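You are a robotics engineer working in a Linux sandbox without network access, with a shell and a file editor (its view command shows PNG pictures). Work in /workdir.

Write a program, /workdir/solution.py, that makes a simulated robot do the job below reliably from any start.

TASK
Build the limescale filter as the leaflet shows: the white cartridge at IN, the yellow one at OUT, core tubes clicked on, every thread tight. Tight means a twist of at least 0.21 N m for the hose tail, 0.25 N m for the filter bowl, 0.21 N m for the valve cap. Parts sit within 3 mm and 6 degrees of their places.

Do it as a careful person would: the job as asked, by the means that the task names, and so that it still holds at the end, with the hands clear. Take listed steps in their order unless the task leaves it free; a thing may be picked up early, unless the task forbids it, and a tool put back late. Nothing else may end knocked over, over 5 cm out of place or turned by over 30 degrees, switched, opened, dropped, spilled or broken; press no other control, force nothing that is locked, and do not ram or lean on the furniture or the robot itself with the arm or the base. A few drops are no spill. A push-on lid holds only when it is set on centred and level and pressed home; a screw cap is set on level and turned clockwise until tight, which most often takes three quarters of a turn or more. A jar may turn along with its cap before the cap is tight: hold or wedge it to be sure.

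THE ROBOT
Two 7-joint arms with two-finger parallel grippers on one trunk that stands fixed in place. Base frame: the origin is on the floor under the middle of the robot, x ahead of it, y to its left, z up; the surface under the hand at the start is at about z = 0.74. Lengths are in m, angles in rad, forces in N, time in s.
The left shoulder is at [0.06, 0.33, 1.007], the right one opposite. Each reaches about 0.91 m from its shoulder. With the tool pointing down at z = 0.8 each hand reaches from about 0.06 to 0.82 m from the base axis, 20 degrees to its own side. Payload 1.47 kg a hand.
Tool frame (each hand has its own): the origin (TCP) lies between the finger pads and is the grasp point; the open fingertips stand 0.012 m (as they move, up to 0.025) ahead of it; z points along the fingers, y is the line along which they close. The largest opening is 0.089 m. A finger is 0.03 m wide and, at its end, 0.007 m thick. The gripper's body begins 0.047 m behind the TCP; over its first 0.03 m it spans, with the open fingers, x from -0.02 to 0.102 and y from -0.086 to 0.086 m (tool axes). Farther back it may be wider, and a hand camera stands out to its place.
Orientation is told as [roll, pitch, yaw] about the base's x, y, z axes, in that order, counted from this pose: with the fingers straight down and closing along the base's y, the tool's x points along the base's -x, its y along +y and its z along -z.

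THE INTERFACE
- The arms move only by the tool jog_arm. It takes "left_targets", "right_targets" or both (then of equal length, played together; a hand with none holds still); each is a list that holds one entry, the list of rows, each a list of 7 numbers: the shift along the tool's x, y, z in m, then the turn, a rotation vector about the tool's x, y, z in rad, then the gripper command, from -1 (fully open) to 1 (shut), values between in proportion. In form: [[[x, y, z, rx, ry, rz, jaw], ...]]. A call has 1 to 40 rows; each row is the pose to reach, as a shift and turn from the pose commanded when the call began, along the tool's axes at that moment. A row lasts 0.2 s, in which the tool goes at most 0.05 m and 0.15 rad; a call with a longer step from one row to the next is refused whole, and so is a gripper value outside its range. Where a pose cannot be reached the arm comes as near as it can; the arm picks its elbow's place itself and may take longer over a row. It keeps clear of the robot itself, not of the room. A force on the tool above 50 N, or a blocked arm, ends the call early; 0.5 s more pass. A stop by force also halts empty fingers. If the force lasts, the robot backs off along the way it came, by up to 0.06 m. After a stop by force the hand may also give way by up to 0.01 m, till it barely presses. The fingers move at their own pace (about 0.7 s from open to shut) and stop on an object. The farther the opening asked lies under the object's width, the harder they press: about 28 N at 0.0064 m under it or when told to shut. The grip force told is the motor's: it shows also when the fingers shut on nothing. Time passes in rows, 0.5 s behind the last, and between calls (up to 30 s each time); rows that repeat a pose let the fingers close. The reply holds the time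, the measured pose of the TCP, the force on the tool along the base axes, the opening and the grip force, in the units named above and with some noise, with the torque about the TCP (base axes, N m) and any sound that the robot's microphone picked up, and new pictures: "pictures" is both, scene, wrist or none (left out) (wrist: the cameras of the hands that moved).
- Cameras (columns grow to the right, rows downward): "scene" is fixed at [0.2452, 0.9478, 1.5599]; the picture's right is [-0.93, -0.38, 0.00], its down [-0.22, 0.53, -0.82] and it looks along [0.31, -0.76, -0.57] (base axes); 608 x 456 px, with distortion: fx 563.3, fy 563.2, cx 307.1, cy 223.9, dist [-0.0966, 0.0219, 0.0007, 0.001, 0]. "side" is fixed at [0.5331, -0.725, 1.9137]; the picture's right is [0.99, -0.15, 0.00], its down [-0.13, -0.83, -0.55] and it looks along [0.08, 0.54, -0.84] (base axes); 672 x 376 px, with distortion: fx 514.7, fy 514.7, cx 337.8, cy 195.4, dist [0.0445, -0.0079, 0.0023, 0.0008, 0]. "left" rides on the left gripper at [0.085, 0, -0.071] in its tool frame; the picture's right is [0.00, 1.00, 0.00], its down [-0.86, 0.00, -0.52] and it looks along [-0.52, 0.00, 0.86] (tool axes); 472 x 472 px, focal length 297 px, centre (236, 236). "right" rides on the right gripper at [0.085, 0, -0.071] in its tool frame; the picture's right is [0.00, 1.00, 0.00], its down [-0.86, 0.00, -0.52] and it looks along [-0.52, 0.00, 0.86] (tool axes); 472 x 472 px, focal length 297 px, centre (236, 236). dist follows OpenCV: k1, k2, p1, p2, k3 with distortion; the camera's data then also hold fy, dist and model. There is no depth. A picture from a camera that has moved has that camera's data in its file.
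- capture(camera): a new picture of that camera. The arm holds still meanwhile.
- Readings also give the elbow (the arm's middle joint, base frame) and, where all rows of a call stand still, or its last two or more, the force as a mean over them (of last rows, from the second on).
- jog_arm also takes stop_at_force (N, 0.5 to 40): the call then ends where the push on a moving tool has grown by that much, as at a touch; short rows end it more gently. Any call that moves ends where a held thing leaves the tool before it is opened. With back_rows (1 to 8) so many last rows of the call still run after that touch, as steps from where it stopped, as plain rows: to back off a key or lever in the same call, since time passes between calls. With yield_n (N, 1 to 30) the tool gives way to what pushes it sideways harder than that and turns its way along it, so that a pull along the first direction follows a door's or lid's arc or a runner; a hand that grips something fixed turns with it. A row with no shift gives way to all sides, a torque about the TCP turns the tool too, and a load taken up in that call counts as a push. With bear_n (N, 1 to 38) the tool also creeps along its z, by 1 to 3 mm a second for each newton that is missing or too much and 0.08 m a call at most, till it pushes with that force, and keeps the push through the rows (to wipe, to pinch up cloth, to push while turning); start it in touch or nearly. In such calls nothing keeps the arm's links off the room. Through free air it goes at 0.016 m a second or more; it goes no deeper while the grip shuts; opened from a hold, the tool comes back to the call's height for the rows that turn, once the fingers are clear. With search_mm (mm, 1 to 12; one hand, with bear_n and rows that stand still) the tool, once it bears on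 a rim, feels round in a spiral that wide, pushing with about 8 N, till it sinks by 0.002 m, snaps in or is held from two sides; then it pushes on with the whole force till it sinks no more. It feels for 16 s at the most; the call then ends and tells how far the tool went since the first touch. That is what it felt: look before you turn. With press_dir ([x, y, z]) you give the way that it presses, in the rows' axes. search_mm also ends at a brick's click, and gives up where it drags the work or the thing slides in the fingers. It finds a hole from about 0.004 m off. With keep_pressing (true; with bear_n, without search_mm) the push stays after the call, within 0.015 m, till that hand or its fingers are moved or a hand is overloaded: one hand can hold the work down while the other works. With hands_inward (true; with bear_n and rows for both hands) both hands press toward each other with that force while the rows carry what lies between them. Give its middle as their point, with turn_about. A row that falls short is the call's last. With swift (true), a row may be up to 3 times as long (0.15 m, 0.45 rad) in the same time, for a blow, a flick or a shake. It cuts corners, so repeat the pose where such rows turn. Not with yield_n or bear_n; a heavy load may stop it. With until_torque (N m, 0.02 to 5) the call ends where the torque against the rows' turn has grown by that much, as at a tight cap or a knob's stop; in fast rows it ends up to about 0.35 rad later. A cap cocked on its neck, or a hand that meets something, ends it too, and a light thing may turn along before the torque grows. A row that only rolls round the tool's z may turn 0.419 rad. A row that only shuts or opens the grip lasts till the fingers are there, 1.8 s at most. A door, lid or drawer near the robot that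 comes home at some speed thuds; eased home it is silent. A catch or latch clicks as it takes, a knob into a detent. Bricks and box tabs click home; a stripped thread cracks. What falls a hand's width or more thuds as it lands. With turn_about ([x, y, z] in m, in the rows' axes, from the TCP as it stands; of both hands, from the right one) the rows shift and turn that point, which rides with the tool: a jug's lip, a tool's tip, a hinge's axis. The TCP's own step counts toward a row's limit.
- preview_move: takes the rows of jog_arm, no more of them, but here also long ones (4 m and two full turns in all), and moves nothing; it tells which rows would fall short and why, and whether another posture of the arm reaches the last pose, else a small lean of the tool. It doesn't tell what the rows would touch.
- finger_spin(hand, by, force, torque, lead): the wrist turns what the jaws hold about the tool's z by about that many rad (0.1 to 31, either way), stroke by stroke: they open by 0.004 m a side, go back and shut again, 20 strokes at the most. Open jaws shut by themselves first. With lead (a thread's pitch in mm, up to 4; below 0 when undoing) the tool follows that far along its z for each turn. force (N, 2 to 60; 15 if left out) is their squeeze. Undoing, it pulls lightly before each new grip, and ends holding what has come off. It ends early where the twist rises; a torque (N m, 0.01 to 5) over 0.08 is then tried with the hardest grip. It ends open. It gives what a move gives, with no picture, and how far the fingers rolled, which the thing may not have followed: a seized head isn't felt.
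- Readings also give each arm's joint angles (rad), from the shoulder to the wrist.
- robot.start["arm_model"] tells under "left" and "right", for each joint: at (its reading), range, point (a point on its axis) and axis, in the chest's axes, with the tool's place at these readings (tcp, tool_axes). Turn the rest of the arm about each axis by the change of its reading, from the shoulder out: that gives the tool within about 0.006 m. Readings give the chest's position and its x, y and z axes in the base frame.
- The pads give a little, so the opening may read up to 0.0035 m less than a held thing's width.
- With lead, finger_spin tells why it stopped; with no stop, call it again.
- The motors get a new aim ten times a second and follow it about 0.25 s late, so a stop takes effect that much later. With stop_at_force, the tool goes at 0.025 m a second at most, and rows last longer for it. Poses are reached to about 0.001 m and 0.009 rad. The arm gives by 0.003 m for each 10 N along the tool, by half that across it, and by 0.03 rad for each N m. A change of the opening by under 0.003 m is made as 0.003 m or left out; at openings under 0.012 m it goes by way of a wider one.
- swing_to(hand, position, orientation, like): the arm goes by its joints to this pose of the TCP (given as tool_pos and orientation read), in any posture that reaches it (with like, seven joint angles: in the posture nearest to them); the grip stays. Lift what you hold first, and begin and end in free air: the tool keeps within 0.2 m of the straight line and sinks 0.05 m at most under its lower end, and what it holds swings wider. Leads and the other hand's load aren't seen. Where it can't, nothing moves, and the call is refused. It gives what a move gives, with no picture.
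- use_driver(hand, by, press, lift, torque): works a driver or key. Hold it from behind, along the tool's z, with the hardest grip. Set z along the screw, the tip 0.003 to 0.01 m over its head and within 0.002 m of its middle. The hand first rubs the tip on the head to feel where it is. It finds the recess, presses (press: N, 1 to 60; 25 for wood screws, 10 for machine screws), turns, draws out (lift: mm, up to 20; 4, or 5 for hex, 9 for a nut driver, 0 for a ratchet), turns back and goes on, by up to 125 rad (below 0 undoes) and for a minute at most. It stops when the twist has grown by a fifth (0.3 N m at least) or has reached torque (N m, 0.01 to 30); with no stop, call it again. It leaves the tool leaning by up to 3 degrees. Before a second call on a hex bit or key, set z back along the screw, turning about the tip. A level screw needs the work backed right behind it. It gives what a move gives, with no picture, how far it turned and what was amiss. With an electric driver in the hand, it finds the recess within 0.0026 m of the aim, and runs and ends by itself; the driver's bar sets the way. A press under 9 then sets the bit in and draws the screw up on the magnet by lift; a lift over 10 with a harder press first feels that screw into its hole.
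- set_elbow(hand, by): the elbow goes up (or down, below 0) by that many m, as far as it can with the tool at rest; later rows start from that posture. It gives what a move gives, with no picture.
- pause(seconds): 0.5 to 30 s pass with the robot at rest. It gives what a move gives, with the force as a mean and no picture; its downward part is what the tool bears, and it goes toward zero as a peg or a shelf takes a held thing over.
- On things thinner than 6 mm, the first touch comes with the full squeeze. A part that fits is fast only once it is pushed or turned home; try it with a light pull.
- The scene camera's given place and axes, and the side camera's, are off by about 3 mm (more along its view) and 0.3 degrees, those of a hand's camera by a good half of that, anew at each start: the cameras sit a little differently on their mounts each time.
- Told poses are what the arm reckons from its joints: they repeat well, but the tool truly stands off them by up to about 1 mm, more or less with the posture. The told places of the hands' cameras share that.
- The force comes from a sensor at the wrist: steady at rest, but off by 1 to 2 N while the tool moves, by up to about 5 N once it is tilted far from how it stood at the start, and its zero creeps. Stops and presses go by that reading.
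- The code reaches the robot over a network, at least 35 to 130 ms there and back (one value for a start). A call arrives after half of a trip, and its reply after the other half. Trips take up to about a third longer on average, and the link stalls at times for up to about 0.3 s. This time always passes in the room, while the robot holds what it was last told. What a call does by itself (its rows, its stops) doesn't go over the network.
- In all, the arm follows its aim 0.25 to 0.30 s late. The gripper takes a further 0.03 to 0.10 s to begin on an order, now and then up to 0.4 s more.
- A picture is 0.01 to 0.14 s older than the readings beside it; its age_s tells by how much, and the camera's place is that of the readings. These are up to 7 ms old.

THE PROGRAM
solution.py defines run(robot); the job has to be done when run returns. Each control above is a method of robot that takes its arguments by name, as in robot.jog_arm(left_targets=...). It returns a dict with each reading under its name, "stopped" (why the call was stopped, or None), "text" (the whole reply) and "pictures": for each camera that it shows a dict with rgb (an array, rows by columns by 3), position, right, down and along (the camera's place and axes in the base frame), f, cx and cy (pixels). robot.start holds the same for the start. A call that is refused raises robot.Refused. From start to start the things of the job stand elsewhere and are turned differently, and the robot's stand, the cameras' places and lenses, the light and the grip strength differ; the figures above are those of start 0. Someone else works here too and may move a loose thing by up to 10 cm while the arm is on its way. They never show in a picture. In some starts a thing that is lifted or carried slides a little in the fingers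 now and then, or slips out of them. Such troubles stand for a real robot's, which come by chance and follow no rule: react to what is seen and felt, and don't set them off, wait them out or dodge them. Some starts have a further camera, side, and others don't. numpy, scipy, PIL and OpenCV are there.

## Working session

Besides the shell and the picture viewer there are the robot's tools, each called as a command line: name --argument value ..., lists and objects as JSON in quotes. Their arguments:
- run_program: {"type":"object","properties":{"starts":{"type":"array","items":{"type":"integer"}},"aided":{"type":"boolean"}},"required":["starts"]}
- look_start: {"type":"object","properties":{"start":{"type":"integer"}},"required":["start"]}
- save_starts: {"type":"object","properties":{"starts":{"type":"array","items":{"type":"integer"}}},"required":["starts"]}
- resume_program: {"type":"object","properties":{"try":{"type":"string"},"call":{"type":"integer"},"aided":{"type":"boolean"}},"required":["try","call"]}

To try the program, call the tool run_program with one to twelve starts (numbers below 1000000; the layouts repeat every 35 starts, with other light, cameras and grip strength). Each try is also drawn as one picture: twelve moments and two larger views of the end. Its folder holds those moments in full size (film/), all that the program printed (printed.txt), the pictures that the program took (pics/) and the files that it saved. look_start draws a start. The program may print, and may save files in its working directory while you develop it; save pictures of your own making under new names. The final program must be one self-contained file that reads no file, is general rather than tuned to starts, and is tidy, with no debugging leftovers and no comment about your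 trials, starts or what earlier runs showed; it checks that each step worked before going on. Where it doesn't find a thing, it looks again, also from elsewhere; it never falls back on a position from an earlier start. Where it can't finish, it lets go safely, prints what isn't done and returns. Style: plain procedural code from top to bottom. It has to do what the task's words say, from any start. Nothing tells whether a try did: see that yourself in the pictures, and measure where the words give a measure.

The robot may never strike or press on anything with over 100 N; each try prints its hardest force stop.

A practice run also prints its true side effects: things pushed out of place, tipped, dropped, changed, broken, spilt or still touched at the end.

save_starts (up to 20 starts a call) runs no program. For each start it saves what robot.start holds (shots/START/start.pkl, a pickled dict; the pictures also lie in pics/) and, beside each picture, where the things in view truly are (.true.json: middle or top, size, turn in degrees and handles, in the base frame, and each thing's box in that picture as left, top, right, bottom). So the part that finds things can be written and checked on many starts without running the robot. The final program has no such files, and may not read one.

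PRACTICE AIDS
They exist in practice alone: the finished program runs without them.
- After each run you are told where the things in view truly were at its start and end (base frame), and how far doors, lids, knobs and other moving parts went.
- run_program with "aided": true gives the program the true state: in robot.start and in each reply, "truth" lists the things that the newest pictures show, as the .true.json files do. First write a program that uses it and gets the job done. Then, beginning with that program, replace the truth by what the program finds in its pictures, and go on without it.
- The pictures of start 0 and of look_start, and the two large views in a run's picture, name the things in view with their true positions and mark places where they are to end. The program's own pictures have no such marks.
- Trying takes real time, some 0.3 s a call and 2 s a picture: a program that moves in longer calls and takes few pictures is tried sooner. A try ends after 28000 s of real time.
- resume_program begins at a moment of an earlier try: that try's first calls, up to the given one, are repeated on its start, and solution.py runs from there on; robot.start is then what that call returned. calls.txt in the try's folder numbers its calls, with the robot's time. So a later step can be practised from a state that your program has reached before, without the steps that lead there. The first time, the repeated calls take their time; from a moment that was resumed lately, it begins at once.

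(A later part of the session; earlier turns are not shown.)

View /workdir/pics/mont_left0.png

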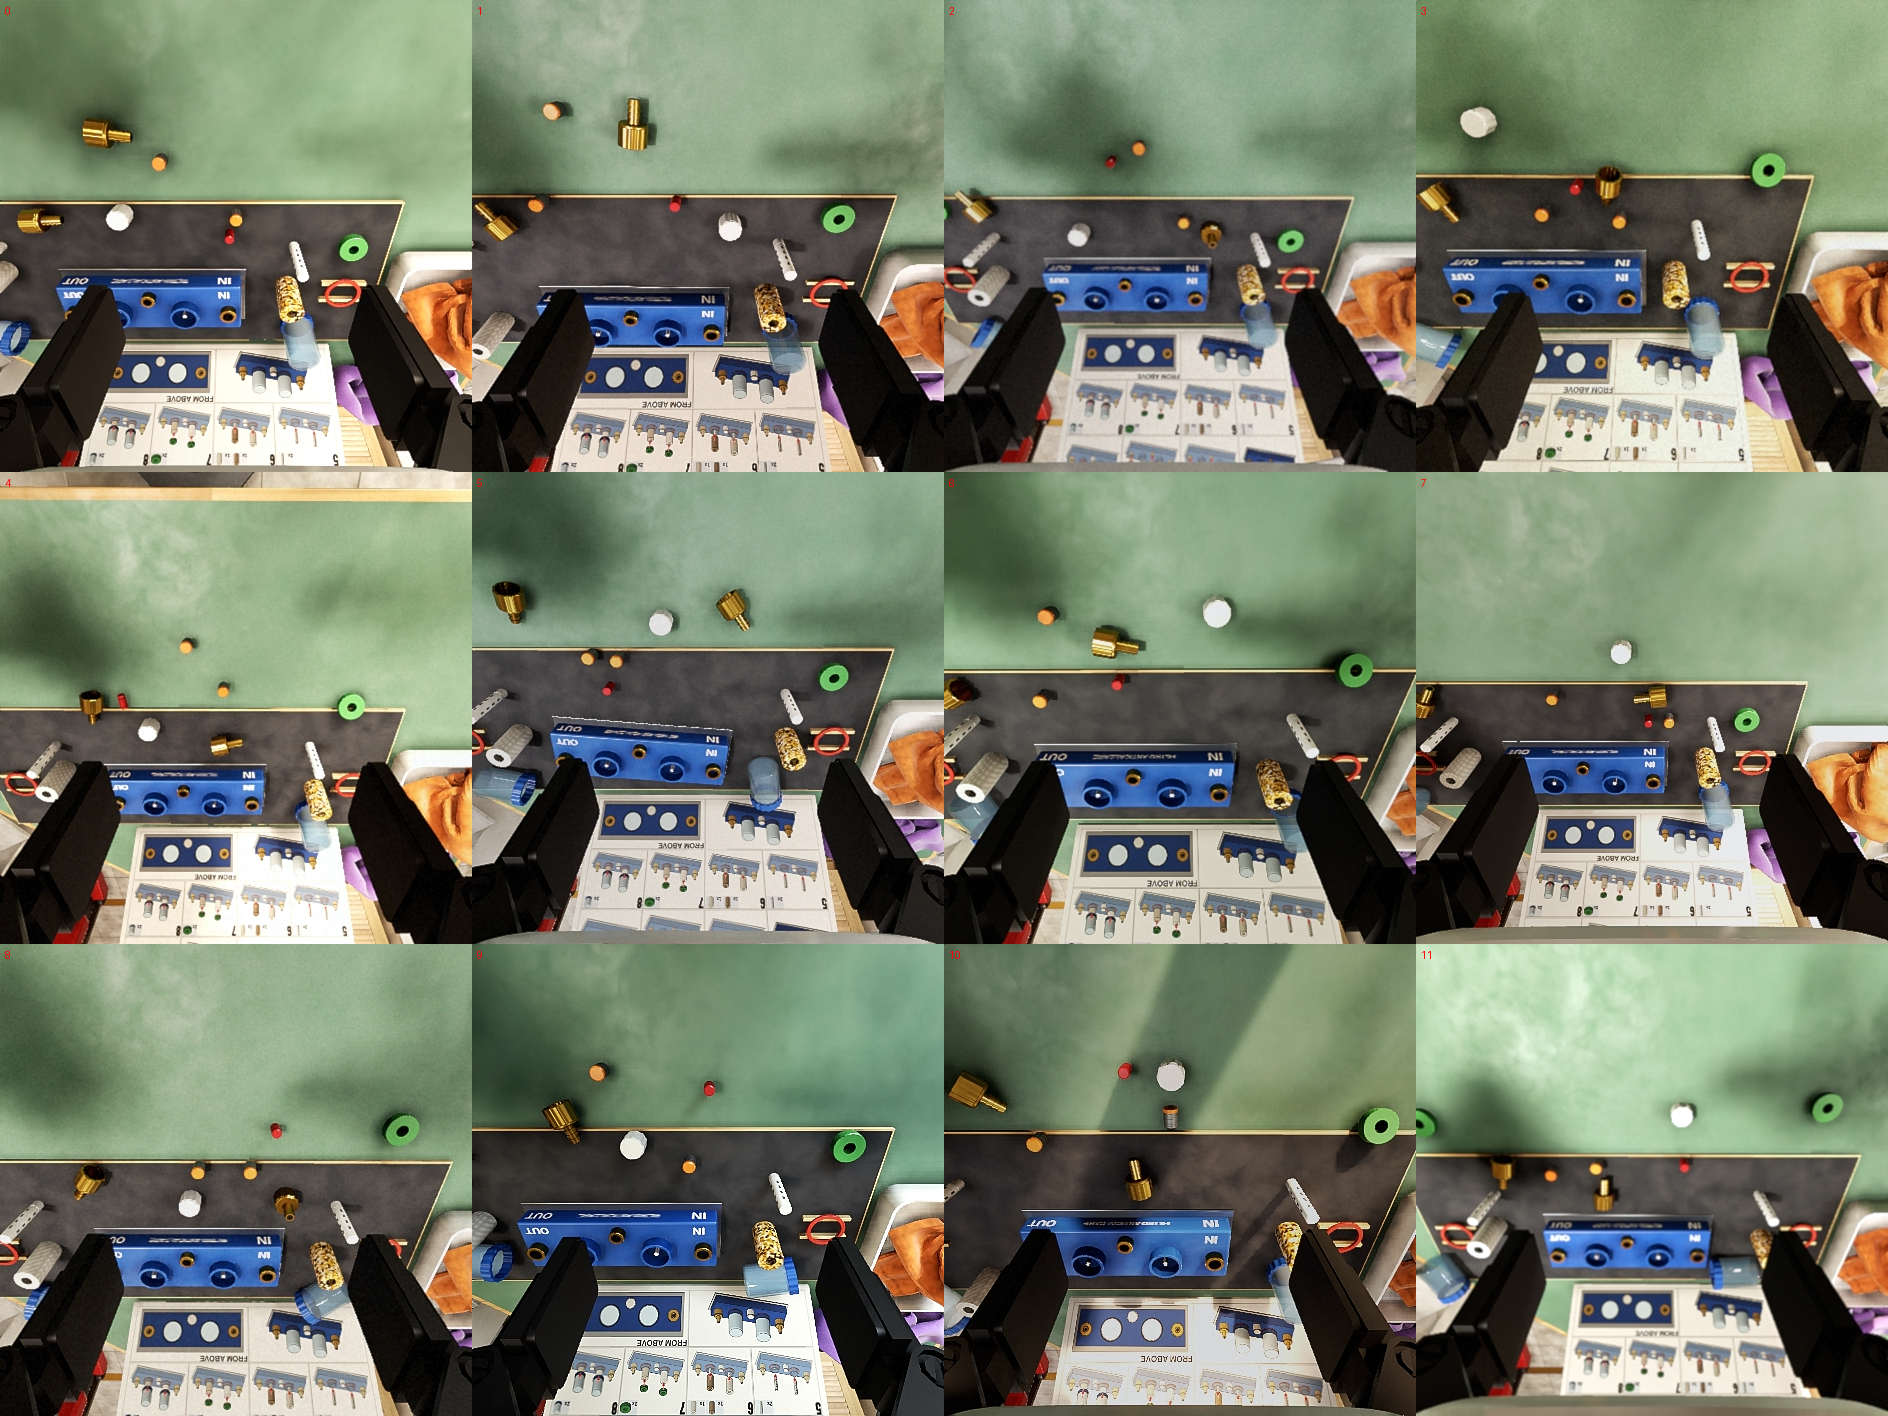

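View /workdir/pics/mont_scene.png

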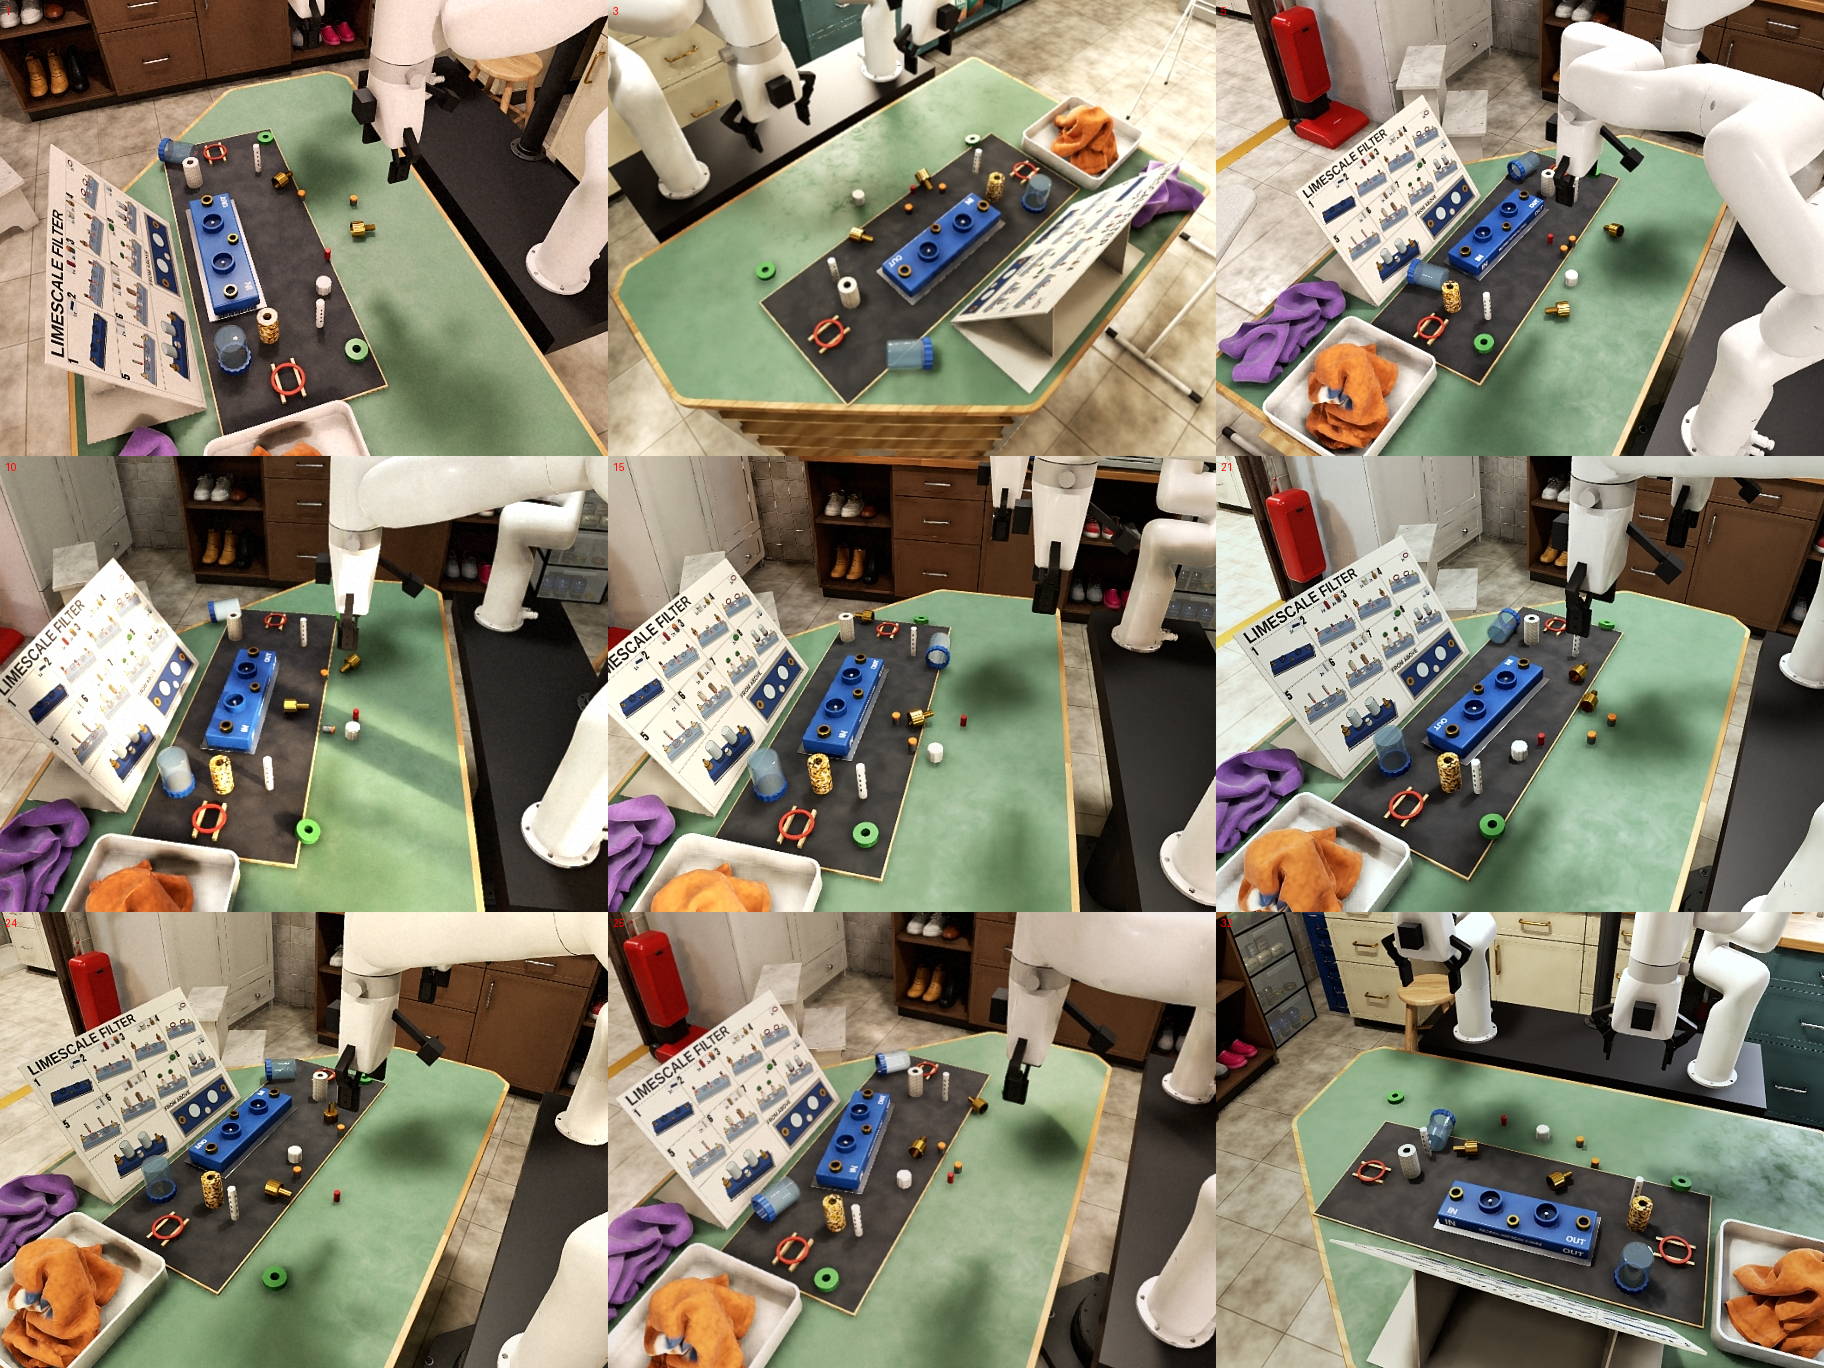

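```bash
mkdir -p /workdir/dev && cd /workdir && cat > dev/lib0.py <<'E'
import numpy as np, json, pickle
from scipy.spatial.transform import Rotation as Rot
R0=np.diag([-1.,1.,-1.])
S={}
def rpy(r=0,p=0,y=0): return Rot.from_euler('xyz',[r,p,y]).as_matrix()@R0
def note(r):
    S['r']=r; return r
def pose(h):
    r=S['r']; return np.array(r[h+'_tool_pos']), rpy(*r[h+'_orientation'])
def jawcmd(gap): return float(np.clip(1-2*gap/0.089,-1,1))
def rows_to(h,p,R,jaw,step=0.045,turn=0.14,hold=0):
    p0,Ra=pose(h)
    d=Ra.T@(np.array(p)-p0); rv=Rot.from_matrix(Ra.T@R).as_rotvec()
    n=int(max(1,np.ceil(np.linalg.norm(d)/step),np.ceil(np.linalg.norm(rv)/turn)))
    rows=[[*(d*k/n),*(rv*k/n),jaw] for k in range(1,n+1)]
    return [[float(v) for v in r] for r in rows+[rows[-1]]*hold]
def move(h,p=None,R=None,gap=None,step=0.045,turn=0.14,hold=0,**kw):
    p0,Ra=pose(h)
    if p is None:p=p0
    if R is None:R=Ra
    if gap is not None: S['jaw',h]=jawcmd(gap)
    while True:
        rows=rows_to(h,p,R,S.get(('jaw',h),-1.),step,turn,hold)
        r=note(S['robot'].jog_arm(**{h+'_targets':[rows[:40]]},**kw))
        if len(rows)<=40 or r['stopped']: break
    return r
def show(h,tag=''):
    r=S['r']; print(tag,'t',r['clock'],h,r[h+'_tool_pos'],r[h+'_orientation'],'F',r[h+'_contact_force'],'T',r[h+'_torque'],'gap',r[h+'_finger_gap'],r[h+'_gripper_force'],'stop',r['stopped'])
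def init(robot):
    S.clear(); S['robot']=robot; note(robot.start)
    for h in('left','right'):
        if robot.start[h+'_gripper_force']>5: S['jaw',h]=1.
        else: S['jaw',h]=jawcmd(robot.start[h+'_finger_gap'])
def cap(c):
    return S['robot'].capture(camera=c)['pictures'][c]
E
cat dev/lib0.py > solution.py; cat >> solution.py <<'E'
def run(robot):
    init(robot)
    move('right',[0.35,-0.35,1.05])
    for p,pit in [([0.66,0.0,1.0],-0.45),([0.76,0.10,1.0],-0.45),([0.76,0.0,1.0],-0.45),([0.76,-0.1,1.0],-0.45),([0.74,-0.1,0.93],-0.45),([0.74,0.0,0.93],-0.45),([0.74,0.1,0.93],-0.45)]:
        r=move('left',p,rpy(0,pit,0),pictures='wrist'); show('left')
    print(r['text']); print({k:v for k,v in r.items() if k not in('text','pictures')})
    r=robot.capture(camera='left'); print(r['text'], list(r))
    for p in [[0.70,0.08,0.87],[0.70,0.03,0.85],[0.70,-0.02,0.85],[0.70,-0.07,0.85],[0.62,0.0,0.85],[0.56,0.10,0.81],[0.54,-0.02,0.81],[0.444,-0.035,0.81],[0.55,0.1,0.9],[0.61,0.19,0.87],[0.68,0.19,0.87],[0.74,0.22,0.88],[0.69,0.28,0.86],[0.69,0.28,0.80],[0.605,0.28,0.81]]:
        r=move('left',p,rpy(0,0,0),pictures='wrist'); show('left')
E
```

```text
(no output)
```

run_program --starts '[0]' --aided true

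```text
start 0: the program ran to its end; ended at 35 s after 24 calls; force stops 0; side effects: none; picture: runs/003_start0/film.png
truly, at the start (base frame, m): filter head middle [0.701, -0.018, 0.772], turned -90.0 degrees; mesh strainer middle [0.552, 0.112, 0.758], turned 85.0 degrees; bowl gasket middle [0.69, 0.282, 0.757], turned -90.0 degrees; string cartridge middle [0.65, -0.245, 0.779], turned 117.0 degrees; centring ring middle [0.605, 0.282, 0.753], turned -90.0 degrees; mesh strainer middle [0.478, 0.018, 0.751], turned 45.0 degrees; bowl gasket middle [0.69, -0.318, 0.757], turned -90.0 degrees; crystal cartridge middle [0.68, 0.192, 0.779], turned -90.0 degrees; centring ring middle [0.537, -0.334, 0.753], turned -35.0 degrees; bypass valve middle [0.581, 0.103, 0.759], turned -35.0 degrees; hose tail middle [0.444, -0.035, 0.756], turned 83.0 degrees; core tube middle [0.605, 0.197, 0.784], turned -90.0 degrees; filter bowl middle [0.765, 0.217, 0.786], turned -90.0 degrees; hose tail middle [0.554, -0.146, 0.763], turned 91.0 degrees; core tube middle [0.605, -0.233, 0.784], turned -90.0 degrees; filter bowl middle [0.771, -0.293, 0.774], turned -97.0 degrees
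truly, at the end (base frame, m): filter head middle [0.701, -0.018, 0.772], turned -90.0 degrees; mesh strainer middle [0.552, 0.112, 0.758], turned 85.0 degrees; bowl gasket middle [0.69, 0.282, 0.757], turned -90.0 degrees; string cartridge middle [0.65, -0.245, 0.779], turned 117.0 degrees; centring ring middle [0.605, 0.282, 0.753], turned -90.0 degrees; mesh strainer middle [0.478, 0.018, 0.751], turned 45.0 degrees; bowl gasket middle [0.69, -0.318, 0.757], turned -90.0 degrees; crystal cartridge middle [0.68, 0.192, 0.779], turned -90.0 degrees; centring ring middle [0.537, -0.334, 0.753], turned -35.0 degrees; bypass valve middle [0.581, 0.103, 0.759], turned -35.0 degrees; hose tail middle [0.444, -0.035, 0.756], turned 83.0 degrees; core tube middle [0.605, 0.197, 0.784], turned -90.0 degrees; filter bowl middle [0.765, 0.217, 0.786], turned -90.0 degrees; hose tail middle [0.554, -0.146, 0.763], turned 91.0 degrees; core tube middle [0.605, -0.233, 0.784], turned -90.0 degrees; filter bowl middle [0.771, -0.293, 0.774], turned -97.0 degrees
t': 0, 'foot_top_z': [0.747, 0.822]}, {'name': 'filter bowl', 'centre': [0.765, 0.217, 0.786], 'size': [0.055, 0.055, 0.079], 'yaw': -90.0, 'tilt': 0, 'foot_top_z': [0.747, 0.826]}, {'name': 'hose tail', 'centre': [0.554, -0.146, 0.763], 'size': [0.032, 0.032, 0.049], 'yaw': 91.0, 'tilt': 90, 'foot_top_z': [0.747, 0.779]}, {'name': 'core tube', 'centre': [0.605, -0.233, 0.784], 'size': [0.014, 0.014, 0.075], 'yaw': -90.0, 'tilt': 0, 'foot_top_z': [0.747, 0.822]}, {'name': 'filter bowl', 'centre': [0.771, -0.293, 0.774], 'size': [0.055, 0.055, 0.079], 'yaw': -97.0, 'tilt': 91, 'foot_top_z': [0.745, 0.802]}]}
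taken ['stopped', 'text', 'taken', 'truth', 'pictures']
 t 13.9 left [0.6998, 0.0799, 0.8698] [-0.002, -0.004, -0.003] F [-0.3, -0.2, -0.1] T [0.04, -0.04, 0.0] gap 0.0888 0.0 stop None
 t 14.9 left [0.7002, 0.0307, 0.8505] [0.0, -0.005, -0.002] F [0.6, 0.3, 0.4] T [-0.02, 0.07, 0.0] gap 0.0888 0.0 stop None
 t 16.7 left [0.699, 0.0031, 0.8496] [0.002, 0.002, 0.0] F [0.0, 0.0, 0.2] T [-0.01, 0.0, 0.0] gap 0.0888 0.0 stop None
 t 17.5 left [0.6983, 0.001, 0.8499] [0.0, 0.002, 0.0] F [-0.1, 0.2, 0.2] T [-0.03, -0.01, 0.01] gap 0.0888 0.1 stop None
 t 19.5 left [0.6206, 0.0001, 0.8486] [0.0, 0.0, 0.002] F [0.0, 0.0, 0.0] T [-0.01, 0.0, 0.0] gap 0.0888 0.0 stop None
 t 21.4 left [0.56, 0.0995, 0.8114] [0.0, 0.0, 0.002] F [0.2, -0.3, 0.3] T [0.04, 0.03, 0.01] gap 0.0888 0.1 stop None
 t 22.7 left [0.5384, -0.021, 0.8094] [0.0, 0.0, 0.0] F [0.1, -0.3, 0.1] T [0.03, 0.02, 0.0] gap 0.0888 0.0 stop None
 t 24.7 left [0.4458, -0.0333, 0.8102] [0.0, 0.0, 0.002] F [0.0, 0.0, 0.1] T [0.0, 0.0, 0.0] gap 0.0888 0.1 stop None
 t 26.2 left [0.5498, 0.099, 0.8991] [-0.002, 0.0, -0.003] F [0.2, -0.3, 0.3] T [0.03, 0.04, 0.0] gap 0.0888 0.0 stop None
 t 28.2 left [0.61, 0.1892, 0.8713] [0.0, -0.002, -0.002] F [0.1, -0.1, 0.2] T [0.02, 0.02, 0.0] gap 0.0888 0.1 stop None
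 t 29.9 left [0.6804, 0.1918, 0.8708] [0.0, -0.002, -0.002] F [-0.1, -0.3, 0.3] T [0.04, -0.01, 0.0] gap 0.0888 0.1 stop None
 t 31.0 left [0.7401, 0.2198, 0.8795] [0.0, 0.0, -0.002] F [0.2, 0.2, 0.3] T [-0.03, 0.03, 0.0] gap 0.0888 0.0 stop None
 t 32.8 left [0.6893, 0.2795, 0.8598] [0.0, 0.002, 0.004] F [0.0, -0.1, 0.2] T [0.01, 0.01, 0.0] gap 0.0888 0.0 stop None
 t 33.9 left [0.6905, 0.2806, 0.7994] [0.0, 0.003, 0.004] F [0.0, -0.1, 0.1] T [0.02, 0.0, 0.0] gap 0.0888 0.0 stop None
 t 34.9 left [0.6047, 0.2799, 0.8103] [0.003, -0.007, -0.004] F [0.0, 0.0, 0.2] T [0.0, 0.01, 0.0] gap 0.0888 0.0 stop None
```

```bash
cd /workdir; ls runs/003_start0 runs/003_start0/pics | head -80; cut -c1-400 runs/003_start0/printed.txt | head -40; head -c 1500 runs/003_start0/calls.txt
```

```text
runs/003_start0:
calls.txt
film
film.png
pics
printed.txt
solution.py

runs/003_start0/pics:
000_left.json
000_left.png
000_right.json
000_right.png
000_scene.json
000_scene.png
000_side.json
000_side.png
002_left.json
002_left.png
003_left.json
003_left.png
005_left.json
005_left.png
006_left.json
006_left.png
007_left.json
007_left.png
008_left.json
008_left.png
010_left.json
010_left.png
011_left.json
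011_left.png
012_left.json
012_left.png
013_left.json
013_left.png
014_left.json
014_left.png
016_left.json
016_left.png
017_left.json
017_left.png
018_left.json
018_left.png
019_left.json
019_left.png
021_left.json
021_left.png
022_left.json
022_left.png
023_left.json
023_left.png
025_left.json
025_left.png
026_left.json
026_left.png
027_left.json
027_left.png
028_left.json
028_left.png
030_left.json
030_left.png
 t 3.3 left [0.66, -0.0004, 0.9993] [0.005, -0.445, 0.0] F [0.2, -0.2, -0.1] T [0.02, 0.03, 0.01] gap 0.0888 0.1 stop None
 t 5.0 left [0.7596, 0.1004, 1.0013] [-0.003, -0.455, -0.002] F [0.2, 0.0, 0.2] T [0.01, 0.04, 0.0] gap 0.0888 0.0 stop None
 t 6.3 left [0.76, -0.0003, 0.9988] [-0.002, -0.45, 0.005] F [0.0, -0.1, -0.1] T [0.01, 0.02, 0.01] gap 0.0888 0.0 stop None
 t 7.1 left [0.7605, -0.028, 1.0018] [-0.005, -0.457, 0.007] F [0.2, -0.2, 0.1] T [0.02, 0.03, 0.0] gap 0.0888 0.1 stop None
 t 8.3 left [0.7437, -0.0758, 0.9507] [-0.003, -0.451, -0.005] F [0.5, 0.5, -0.3] T [-0.07, 0.04, -0.03] gap 0.0888 0.1 stop None
 t 10.4 left [0.7396, -0.0015, 0.93] [-0.002, -0.452, 0.003] F [0.9, -0.4, 0.7] T [0.04, 0.16, 0.03] gap 0.0888 0.1 stop None
 t 12.3 left [0.7405, 0.1015, 0.9306] [0.005, -0.443, 0.0] F [0.4, 0.0, -0.1] T [0.0, 0.05, 0.0] gap 0.0888 0.1 stop None
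clock: 12.3
left_tool_pos: [0.7405, 0.1015, 0.9306]
left_orientation: [0.005, -0.443, 0.0]
left_contact_force: [0.4, 0.0, -0.1]
left_torque: [0.0, 0.05, 0.0]
left_finger_gap: 0.0888
left_gripper_force: 0.1
left_joint angles: [0.309, 0.611, 0.063, 1.447, -0.302, 0.689, -2.594]
left_elbow: [0.2599, 0.2631, 1.2171]
right_tool_pos: [0.3501, -0.3501, 1.05]
right_orientation: [0.0, -0.002, -0.001]
right_contact_force: [0.0, 0.1, 0.0]
right_torque: [-0.02, 0.0, -0.01]
right_finger_gap: 0.0888
right_gripper_force: 0.1
right_joint angles: [1.087, -1.0, -0.703, 2.327, -0.579, 1.665, -2.546]
right_elbow: [-0.0149, -0.5451, 1.1989]
left joints allow a turn about the tool's z of: [0.524, -6.283]
chest position: [0.0001, -0.0, 1.0071]
chest axes: [[1.0, 0.0, 0.0], [0.0, 1.0, 0.0], [0.0, 0.0, 1.0]]
{'stopped': None, 'clock': 12.3, 'left_tool_pos': [0.7405, 0.1015, 0.9306], 'left_orientation': [0.005, -0.443, 0.0], 'left_contact_force': [0.4, 0.0, -0.1], 'left_torque': [0.0, 0.05, 0.0], 'left_finger_gap': 0.0888, 'left_gripper_force': 0.1, 'left_joint angles': [0.309, 0.611, 0.063, 1.447, -0.302, 0.689, -2.594], 'left_elbow': [0.2599, 0.2631, 1.2171], 'right_tool_pos': [0.3501, -0.3501, 1.05]
taken ['stopped', 'text', 'taken', 'truth', 'pictures']
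 t 13.9 left [0.6998, 0.0799, 0.8698] [-0.002, -0.004, -0.003] F [-0.3, -0.2, -0.1] T [0.04, -0.04, 0.0] gap 0.0888 0.0 stop None
 t 14.9 left [0.7002, 0.0307, 0.8505] [0.0, -0.005, -0.002] F [0.6, 0.3, 0.4] T [-0.02, 0.07, 0.0] gap 0.0888 0.0 stop None
 t 16.7 left [0.699, 0.0031, 0.8496] [0.002, 0.002, 0.0] F [0.0, 0.0, 0.2] T [-0.01, 0.0, 0.0] gap 0.0888 0.0 stop None
 t 17.5 left [0.6983, 0.001, 0.8499] [0.0, 0.002, 0.0] F [-0.1, 0.2, 0.2] T [-0.03, -0.01, 0.01] gap 0.0888 0.1 stop None
 t 19.5 left [0.6206, 0.0001, 0.8486] [0.0, 0.0, 0.002] F [0.0, 0.0, 0.0] T [-0.01, 0.0, 0.0] gap 0.0888 0.0 stop None
 t 21.4 left [0.56, 0.0995, 0.8114] [0.0, 0.0, 0.002] F [0.2, -0.3, 0.3] T [0.04, 0.03, 0.01] gap 0.0888 0.1 stop None
 t 22.7 left [0.5384, -0.021, 0.8094] [0.0, 0.0, 0.0] F [0.1, -0.3, 0.1] T [0.03, 0.02, 0.0] gap 0.0888 0.0 stop None
 t 24.7 left [0.4458, -0.0333, 0.8102] [0.0, 0.0, 0.002] F [0.0, 0.0, 0.1] T [0.0, 0.0, 0.0] gap 0.0888 0.1 stop None
 t 26.2 left [0.5498, 0.099, 0.8991] [-0.002, 0.0, -0.003] F [0.2, -0.3, 0.3] T [0.03, 0.04, 0.0] gap 0.0888 0.0 stop None
 t 28.2 left [0.61, 0.1892, 0.8713] [0.0, -0.002, -0.002] F [0.1, -0.1, 0.2] T [0.02, 0.02, 0.0] gap 0.0888 0.1 stop None
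 t 29.9 left [0.6804, 0.1918, 0.8708] [0.0, -0.002, -0.002] F [-0.1, -0.3, 0.3] T [0.04, -0.01, 0.0] gap 0.0888 0.1 stop None
1 1.4 s jog_arm
2 3.3 s jog_arm
3 5.0 s jog_arm
4 6.3 s jog_arm
5 7.1 s jog_arm
6 8.3 s jog_arm
7 10.4 s jog_arm
8 12.3 s jog_arm
9 12.4 s capture
10 13.9 s jog_arm
11 14.9 s jog_arm
12 16.7 s jog_arm
13 17.5 s jog_arm
14 19.5 s jog_arm
15 21.4 s jog_arm
16 22.7 s jog_arm
17 24.7 s jog_arm
18 26.2 s jog_arm
19 28.2 s jog_arm
20 29.9 s jog_arm
21 31.0 s jog_arm
22 32.8 s jog_arm
23 33.9 s jog_arm
24 34.9 s jog_arm
```

```bash
cd /workdir; cat > dev/mont.py <<'E'
import sys
from PIL import Image,ImageDraw
def mont(files,out,cols=3,scale=1.0,rot=False,crop=None):
    ims=[Image.open(f).convert('RGB') for f in files]
    if crop: ims=[i.crop(crop) for i in ims]
    if rot: ims=[i.rotate(180) for i in ims]
    w=int(max(i.width for i in ims)*scale);h=int(max(i.height for i in ims)*scale)
    M=Image.new('RGB',(w*cols,h*((len(ims)+cols-1)//cols)))
    for k,(f,i) in enumerate(zip(files,ims)):
        i=i.resize((int(i.width*scale),int(i.height*scale)),Image.LANCZOS); ImageDraw.Draw(i).text((3,3),f.split('/')[-1],fill='magenta')
        M.paste(i,((k%cols)*w,(k//cols)*h))
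    M.save(out)
if __name__=='__main__':
    import argparse
    a=argparse.ArgumentParser();a.add_argument('files',nargs='+');a.add_argument('-o',default='/workdir/pics/m.png');a.add_argument('-c',type=int,default=3);a.add_argument('-s',type=float,default=1);a.add_argument('-r',action='store_true');a.add_argument('--crop')
    a=a.parse_args(); mont(a.files,a.o,a.c,a.s,a.r,tuple(map(int,a.crop.split(','))) if a.crop else None)
E
cd runs/003_start0/pics; python3 /workdir/dev/mont.py 002_left.png 003_left.png 005_left.png 006_left.png 007_left.png 008_left.png -r -s 1.3
```

```text
(no output)
```

View /workdir/pics/m.png

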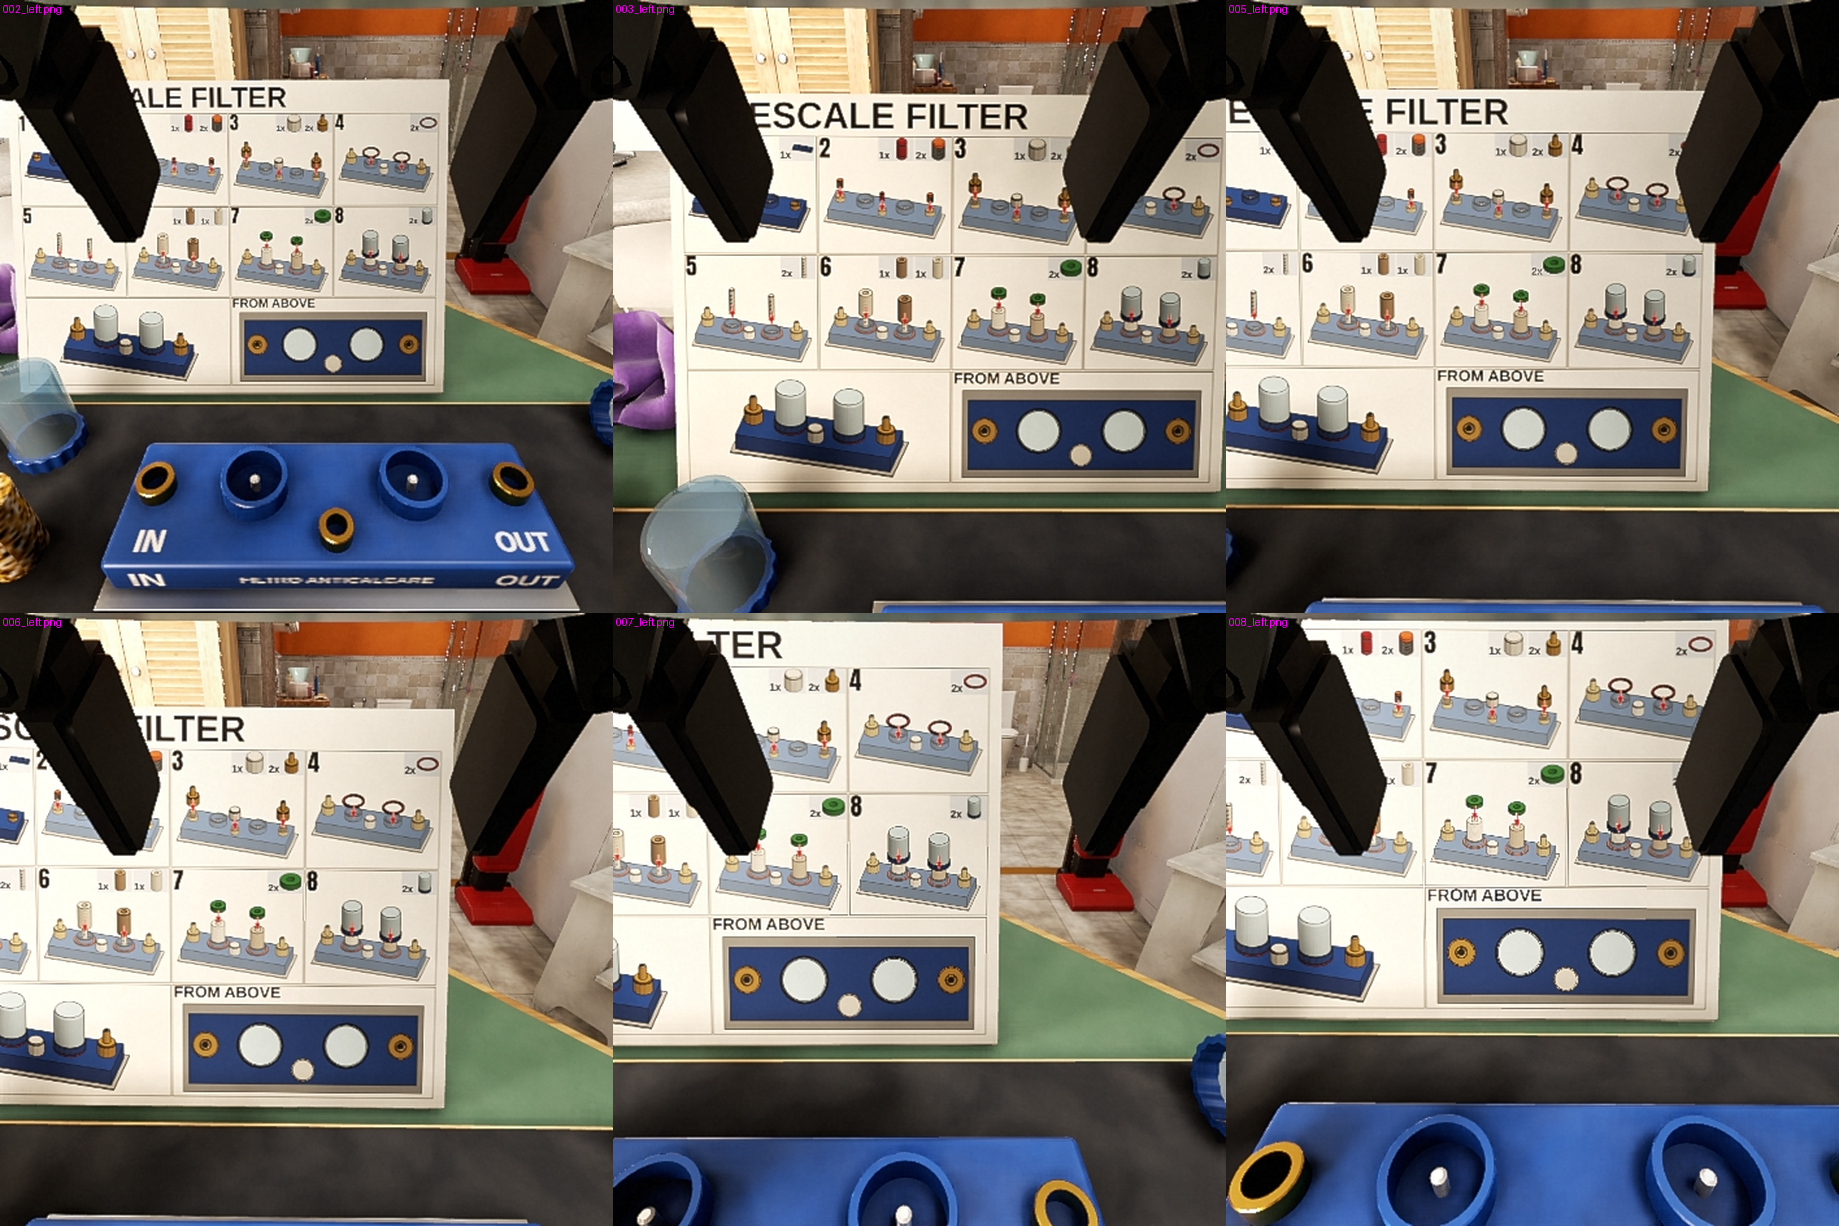

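```bash
cd /workdir/runs/003_start0/pics; python3 /workdir/dev/mont.py 011_left.png 014_left.png 016_left.png 017_left.png 018_left.png 019_left.png 022_left.png 023_left.png 025_left.png 027_left.png 028_left.png 030_left.png -r -s 1.0 -c 4
```

```text
(no output)
```

View /workdir/pics/m.png

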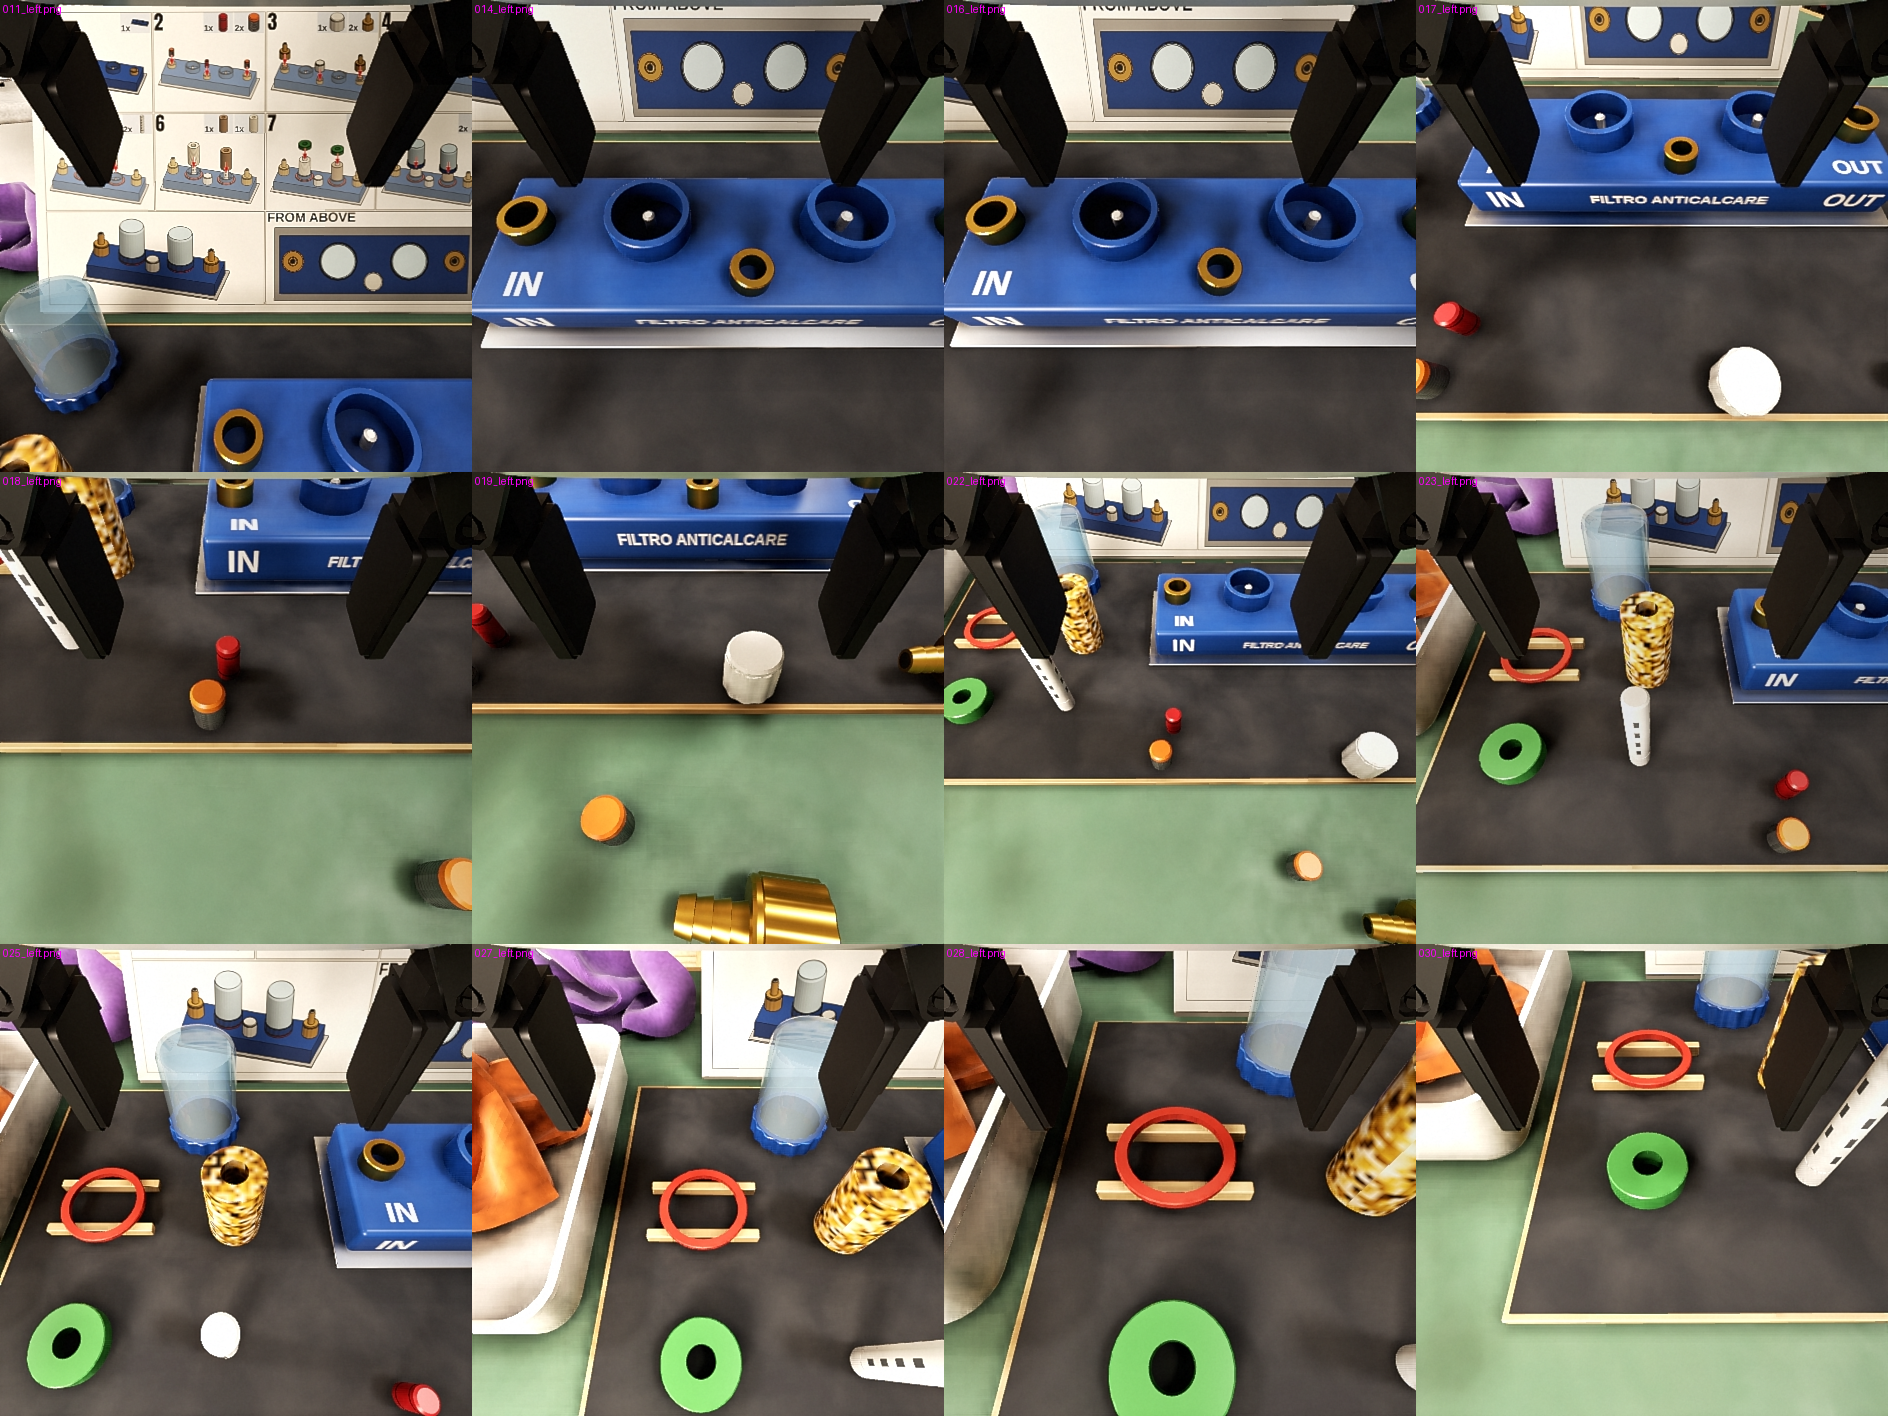

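```bash
cd /workdir; cat dev/lib0.py > solution.py; cat >> solution.py <<'E'
def look(h,target,dist,yaw,pitch=0.):
    R=rpy(0,pitch,0); R=Rot.from_euler('z',yaw).as_matrix()@R
    along=R@np.array([-0.52,0,0.855]); camp=np.array(target)-dist*along
    p=camp-R@np.array([0.085,0,-0.071])
    r=move(h,p,R,hold=1,pictures='wrist'); show(h,str(np.round(p,3)))
    return r
def run(robot):
    init(robot)
    move('right',[0.35,-0.35,1.05])
    for yaw in (0,0.5,1.0,1.6):
        look('left',[0.69,0.03,0.79],0.19,yaw)
    look('left',[0.69,0.05,0.79],0.25,1.6,0.3)
    move('left',[0.6,0.1,0.95],rpy(0,0,0.8)); 
    look('left',[0.69,0.0,0.79],0.22,0,-0.4)
    look('left',[0.69,0.2,0.78],0.2,0.0,-0.3)
    look('left',[0.69,0.2,0.78],0.2,1.0,0)
    move('left',[0.4,0.2,1.05],rpy(0,0,0))
    for yaw in (0,-0.6,-1.2):
        look('right',[0.69,-0.06,0.79],0.19,yaw)
    look('right',[0.68,-0.25,0.78],0.2,0,-0.3)
    look('right',[0.77,-0.29,0.775],0.17,0,-0.3)
    look('right',[0.77,-0.29,0.775],0.17,-1.0,-0.1)
    move('right',[0.55,-0.2,0.95],rpy(0,0,-0.5))
    look('right',[0.554,-0.146,0.763],0.17,0,0)
    move('right',[0.5,-0.2,0.95],rpy(0,0,0))
    move('right',[0.45,-0.15,1.0],rpy(0,0,0))
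    move('left',[0.45,0.15,1.05],rpy(0,0,0))
    r=move('left',[0.45,0.1,1.15],Rot.from_euler('z',-np.pi/2).as_matrix()@rpy(0,-0.9,0),hold=1,pictures='wrist'); show('left')
    r=move('right',[0.45,-0.15,1.0],rpy(0,0,-1.57),hold=1); show('right'); cap('left')
    r=move('right',[0.45,-0.15,1.0],rpy(0,0,-1.57),gap=0.02,hold=3); show('right'); cap('left')
    r=move('right',[0.45,-0.15,0.9],rpy(0,0,0),gap=0.02,hold=3); show('right'); cap('left');cap('right')
E
```

```text
(no output)
```

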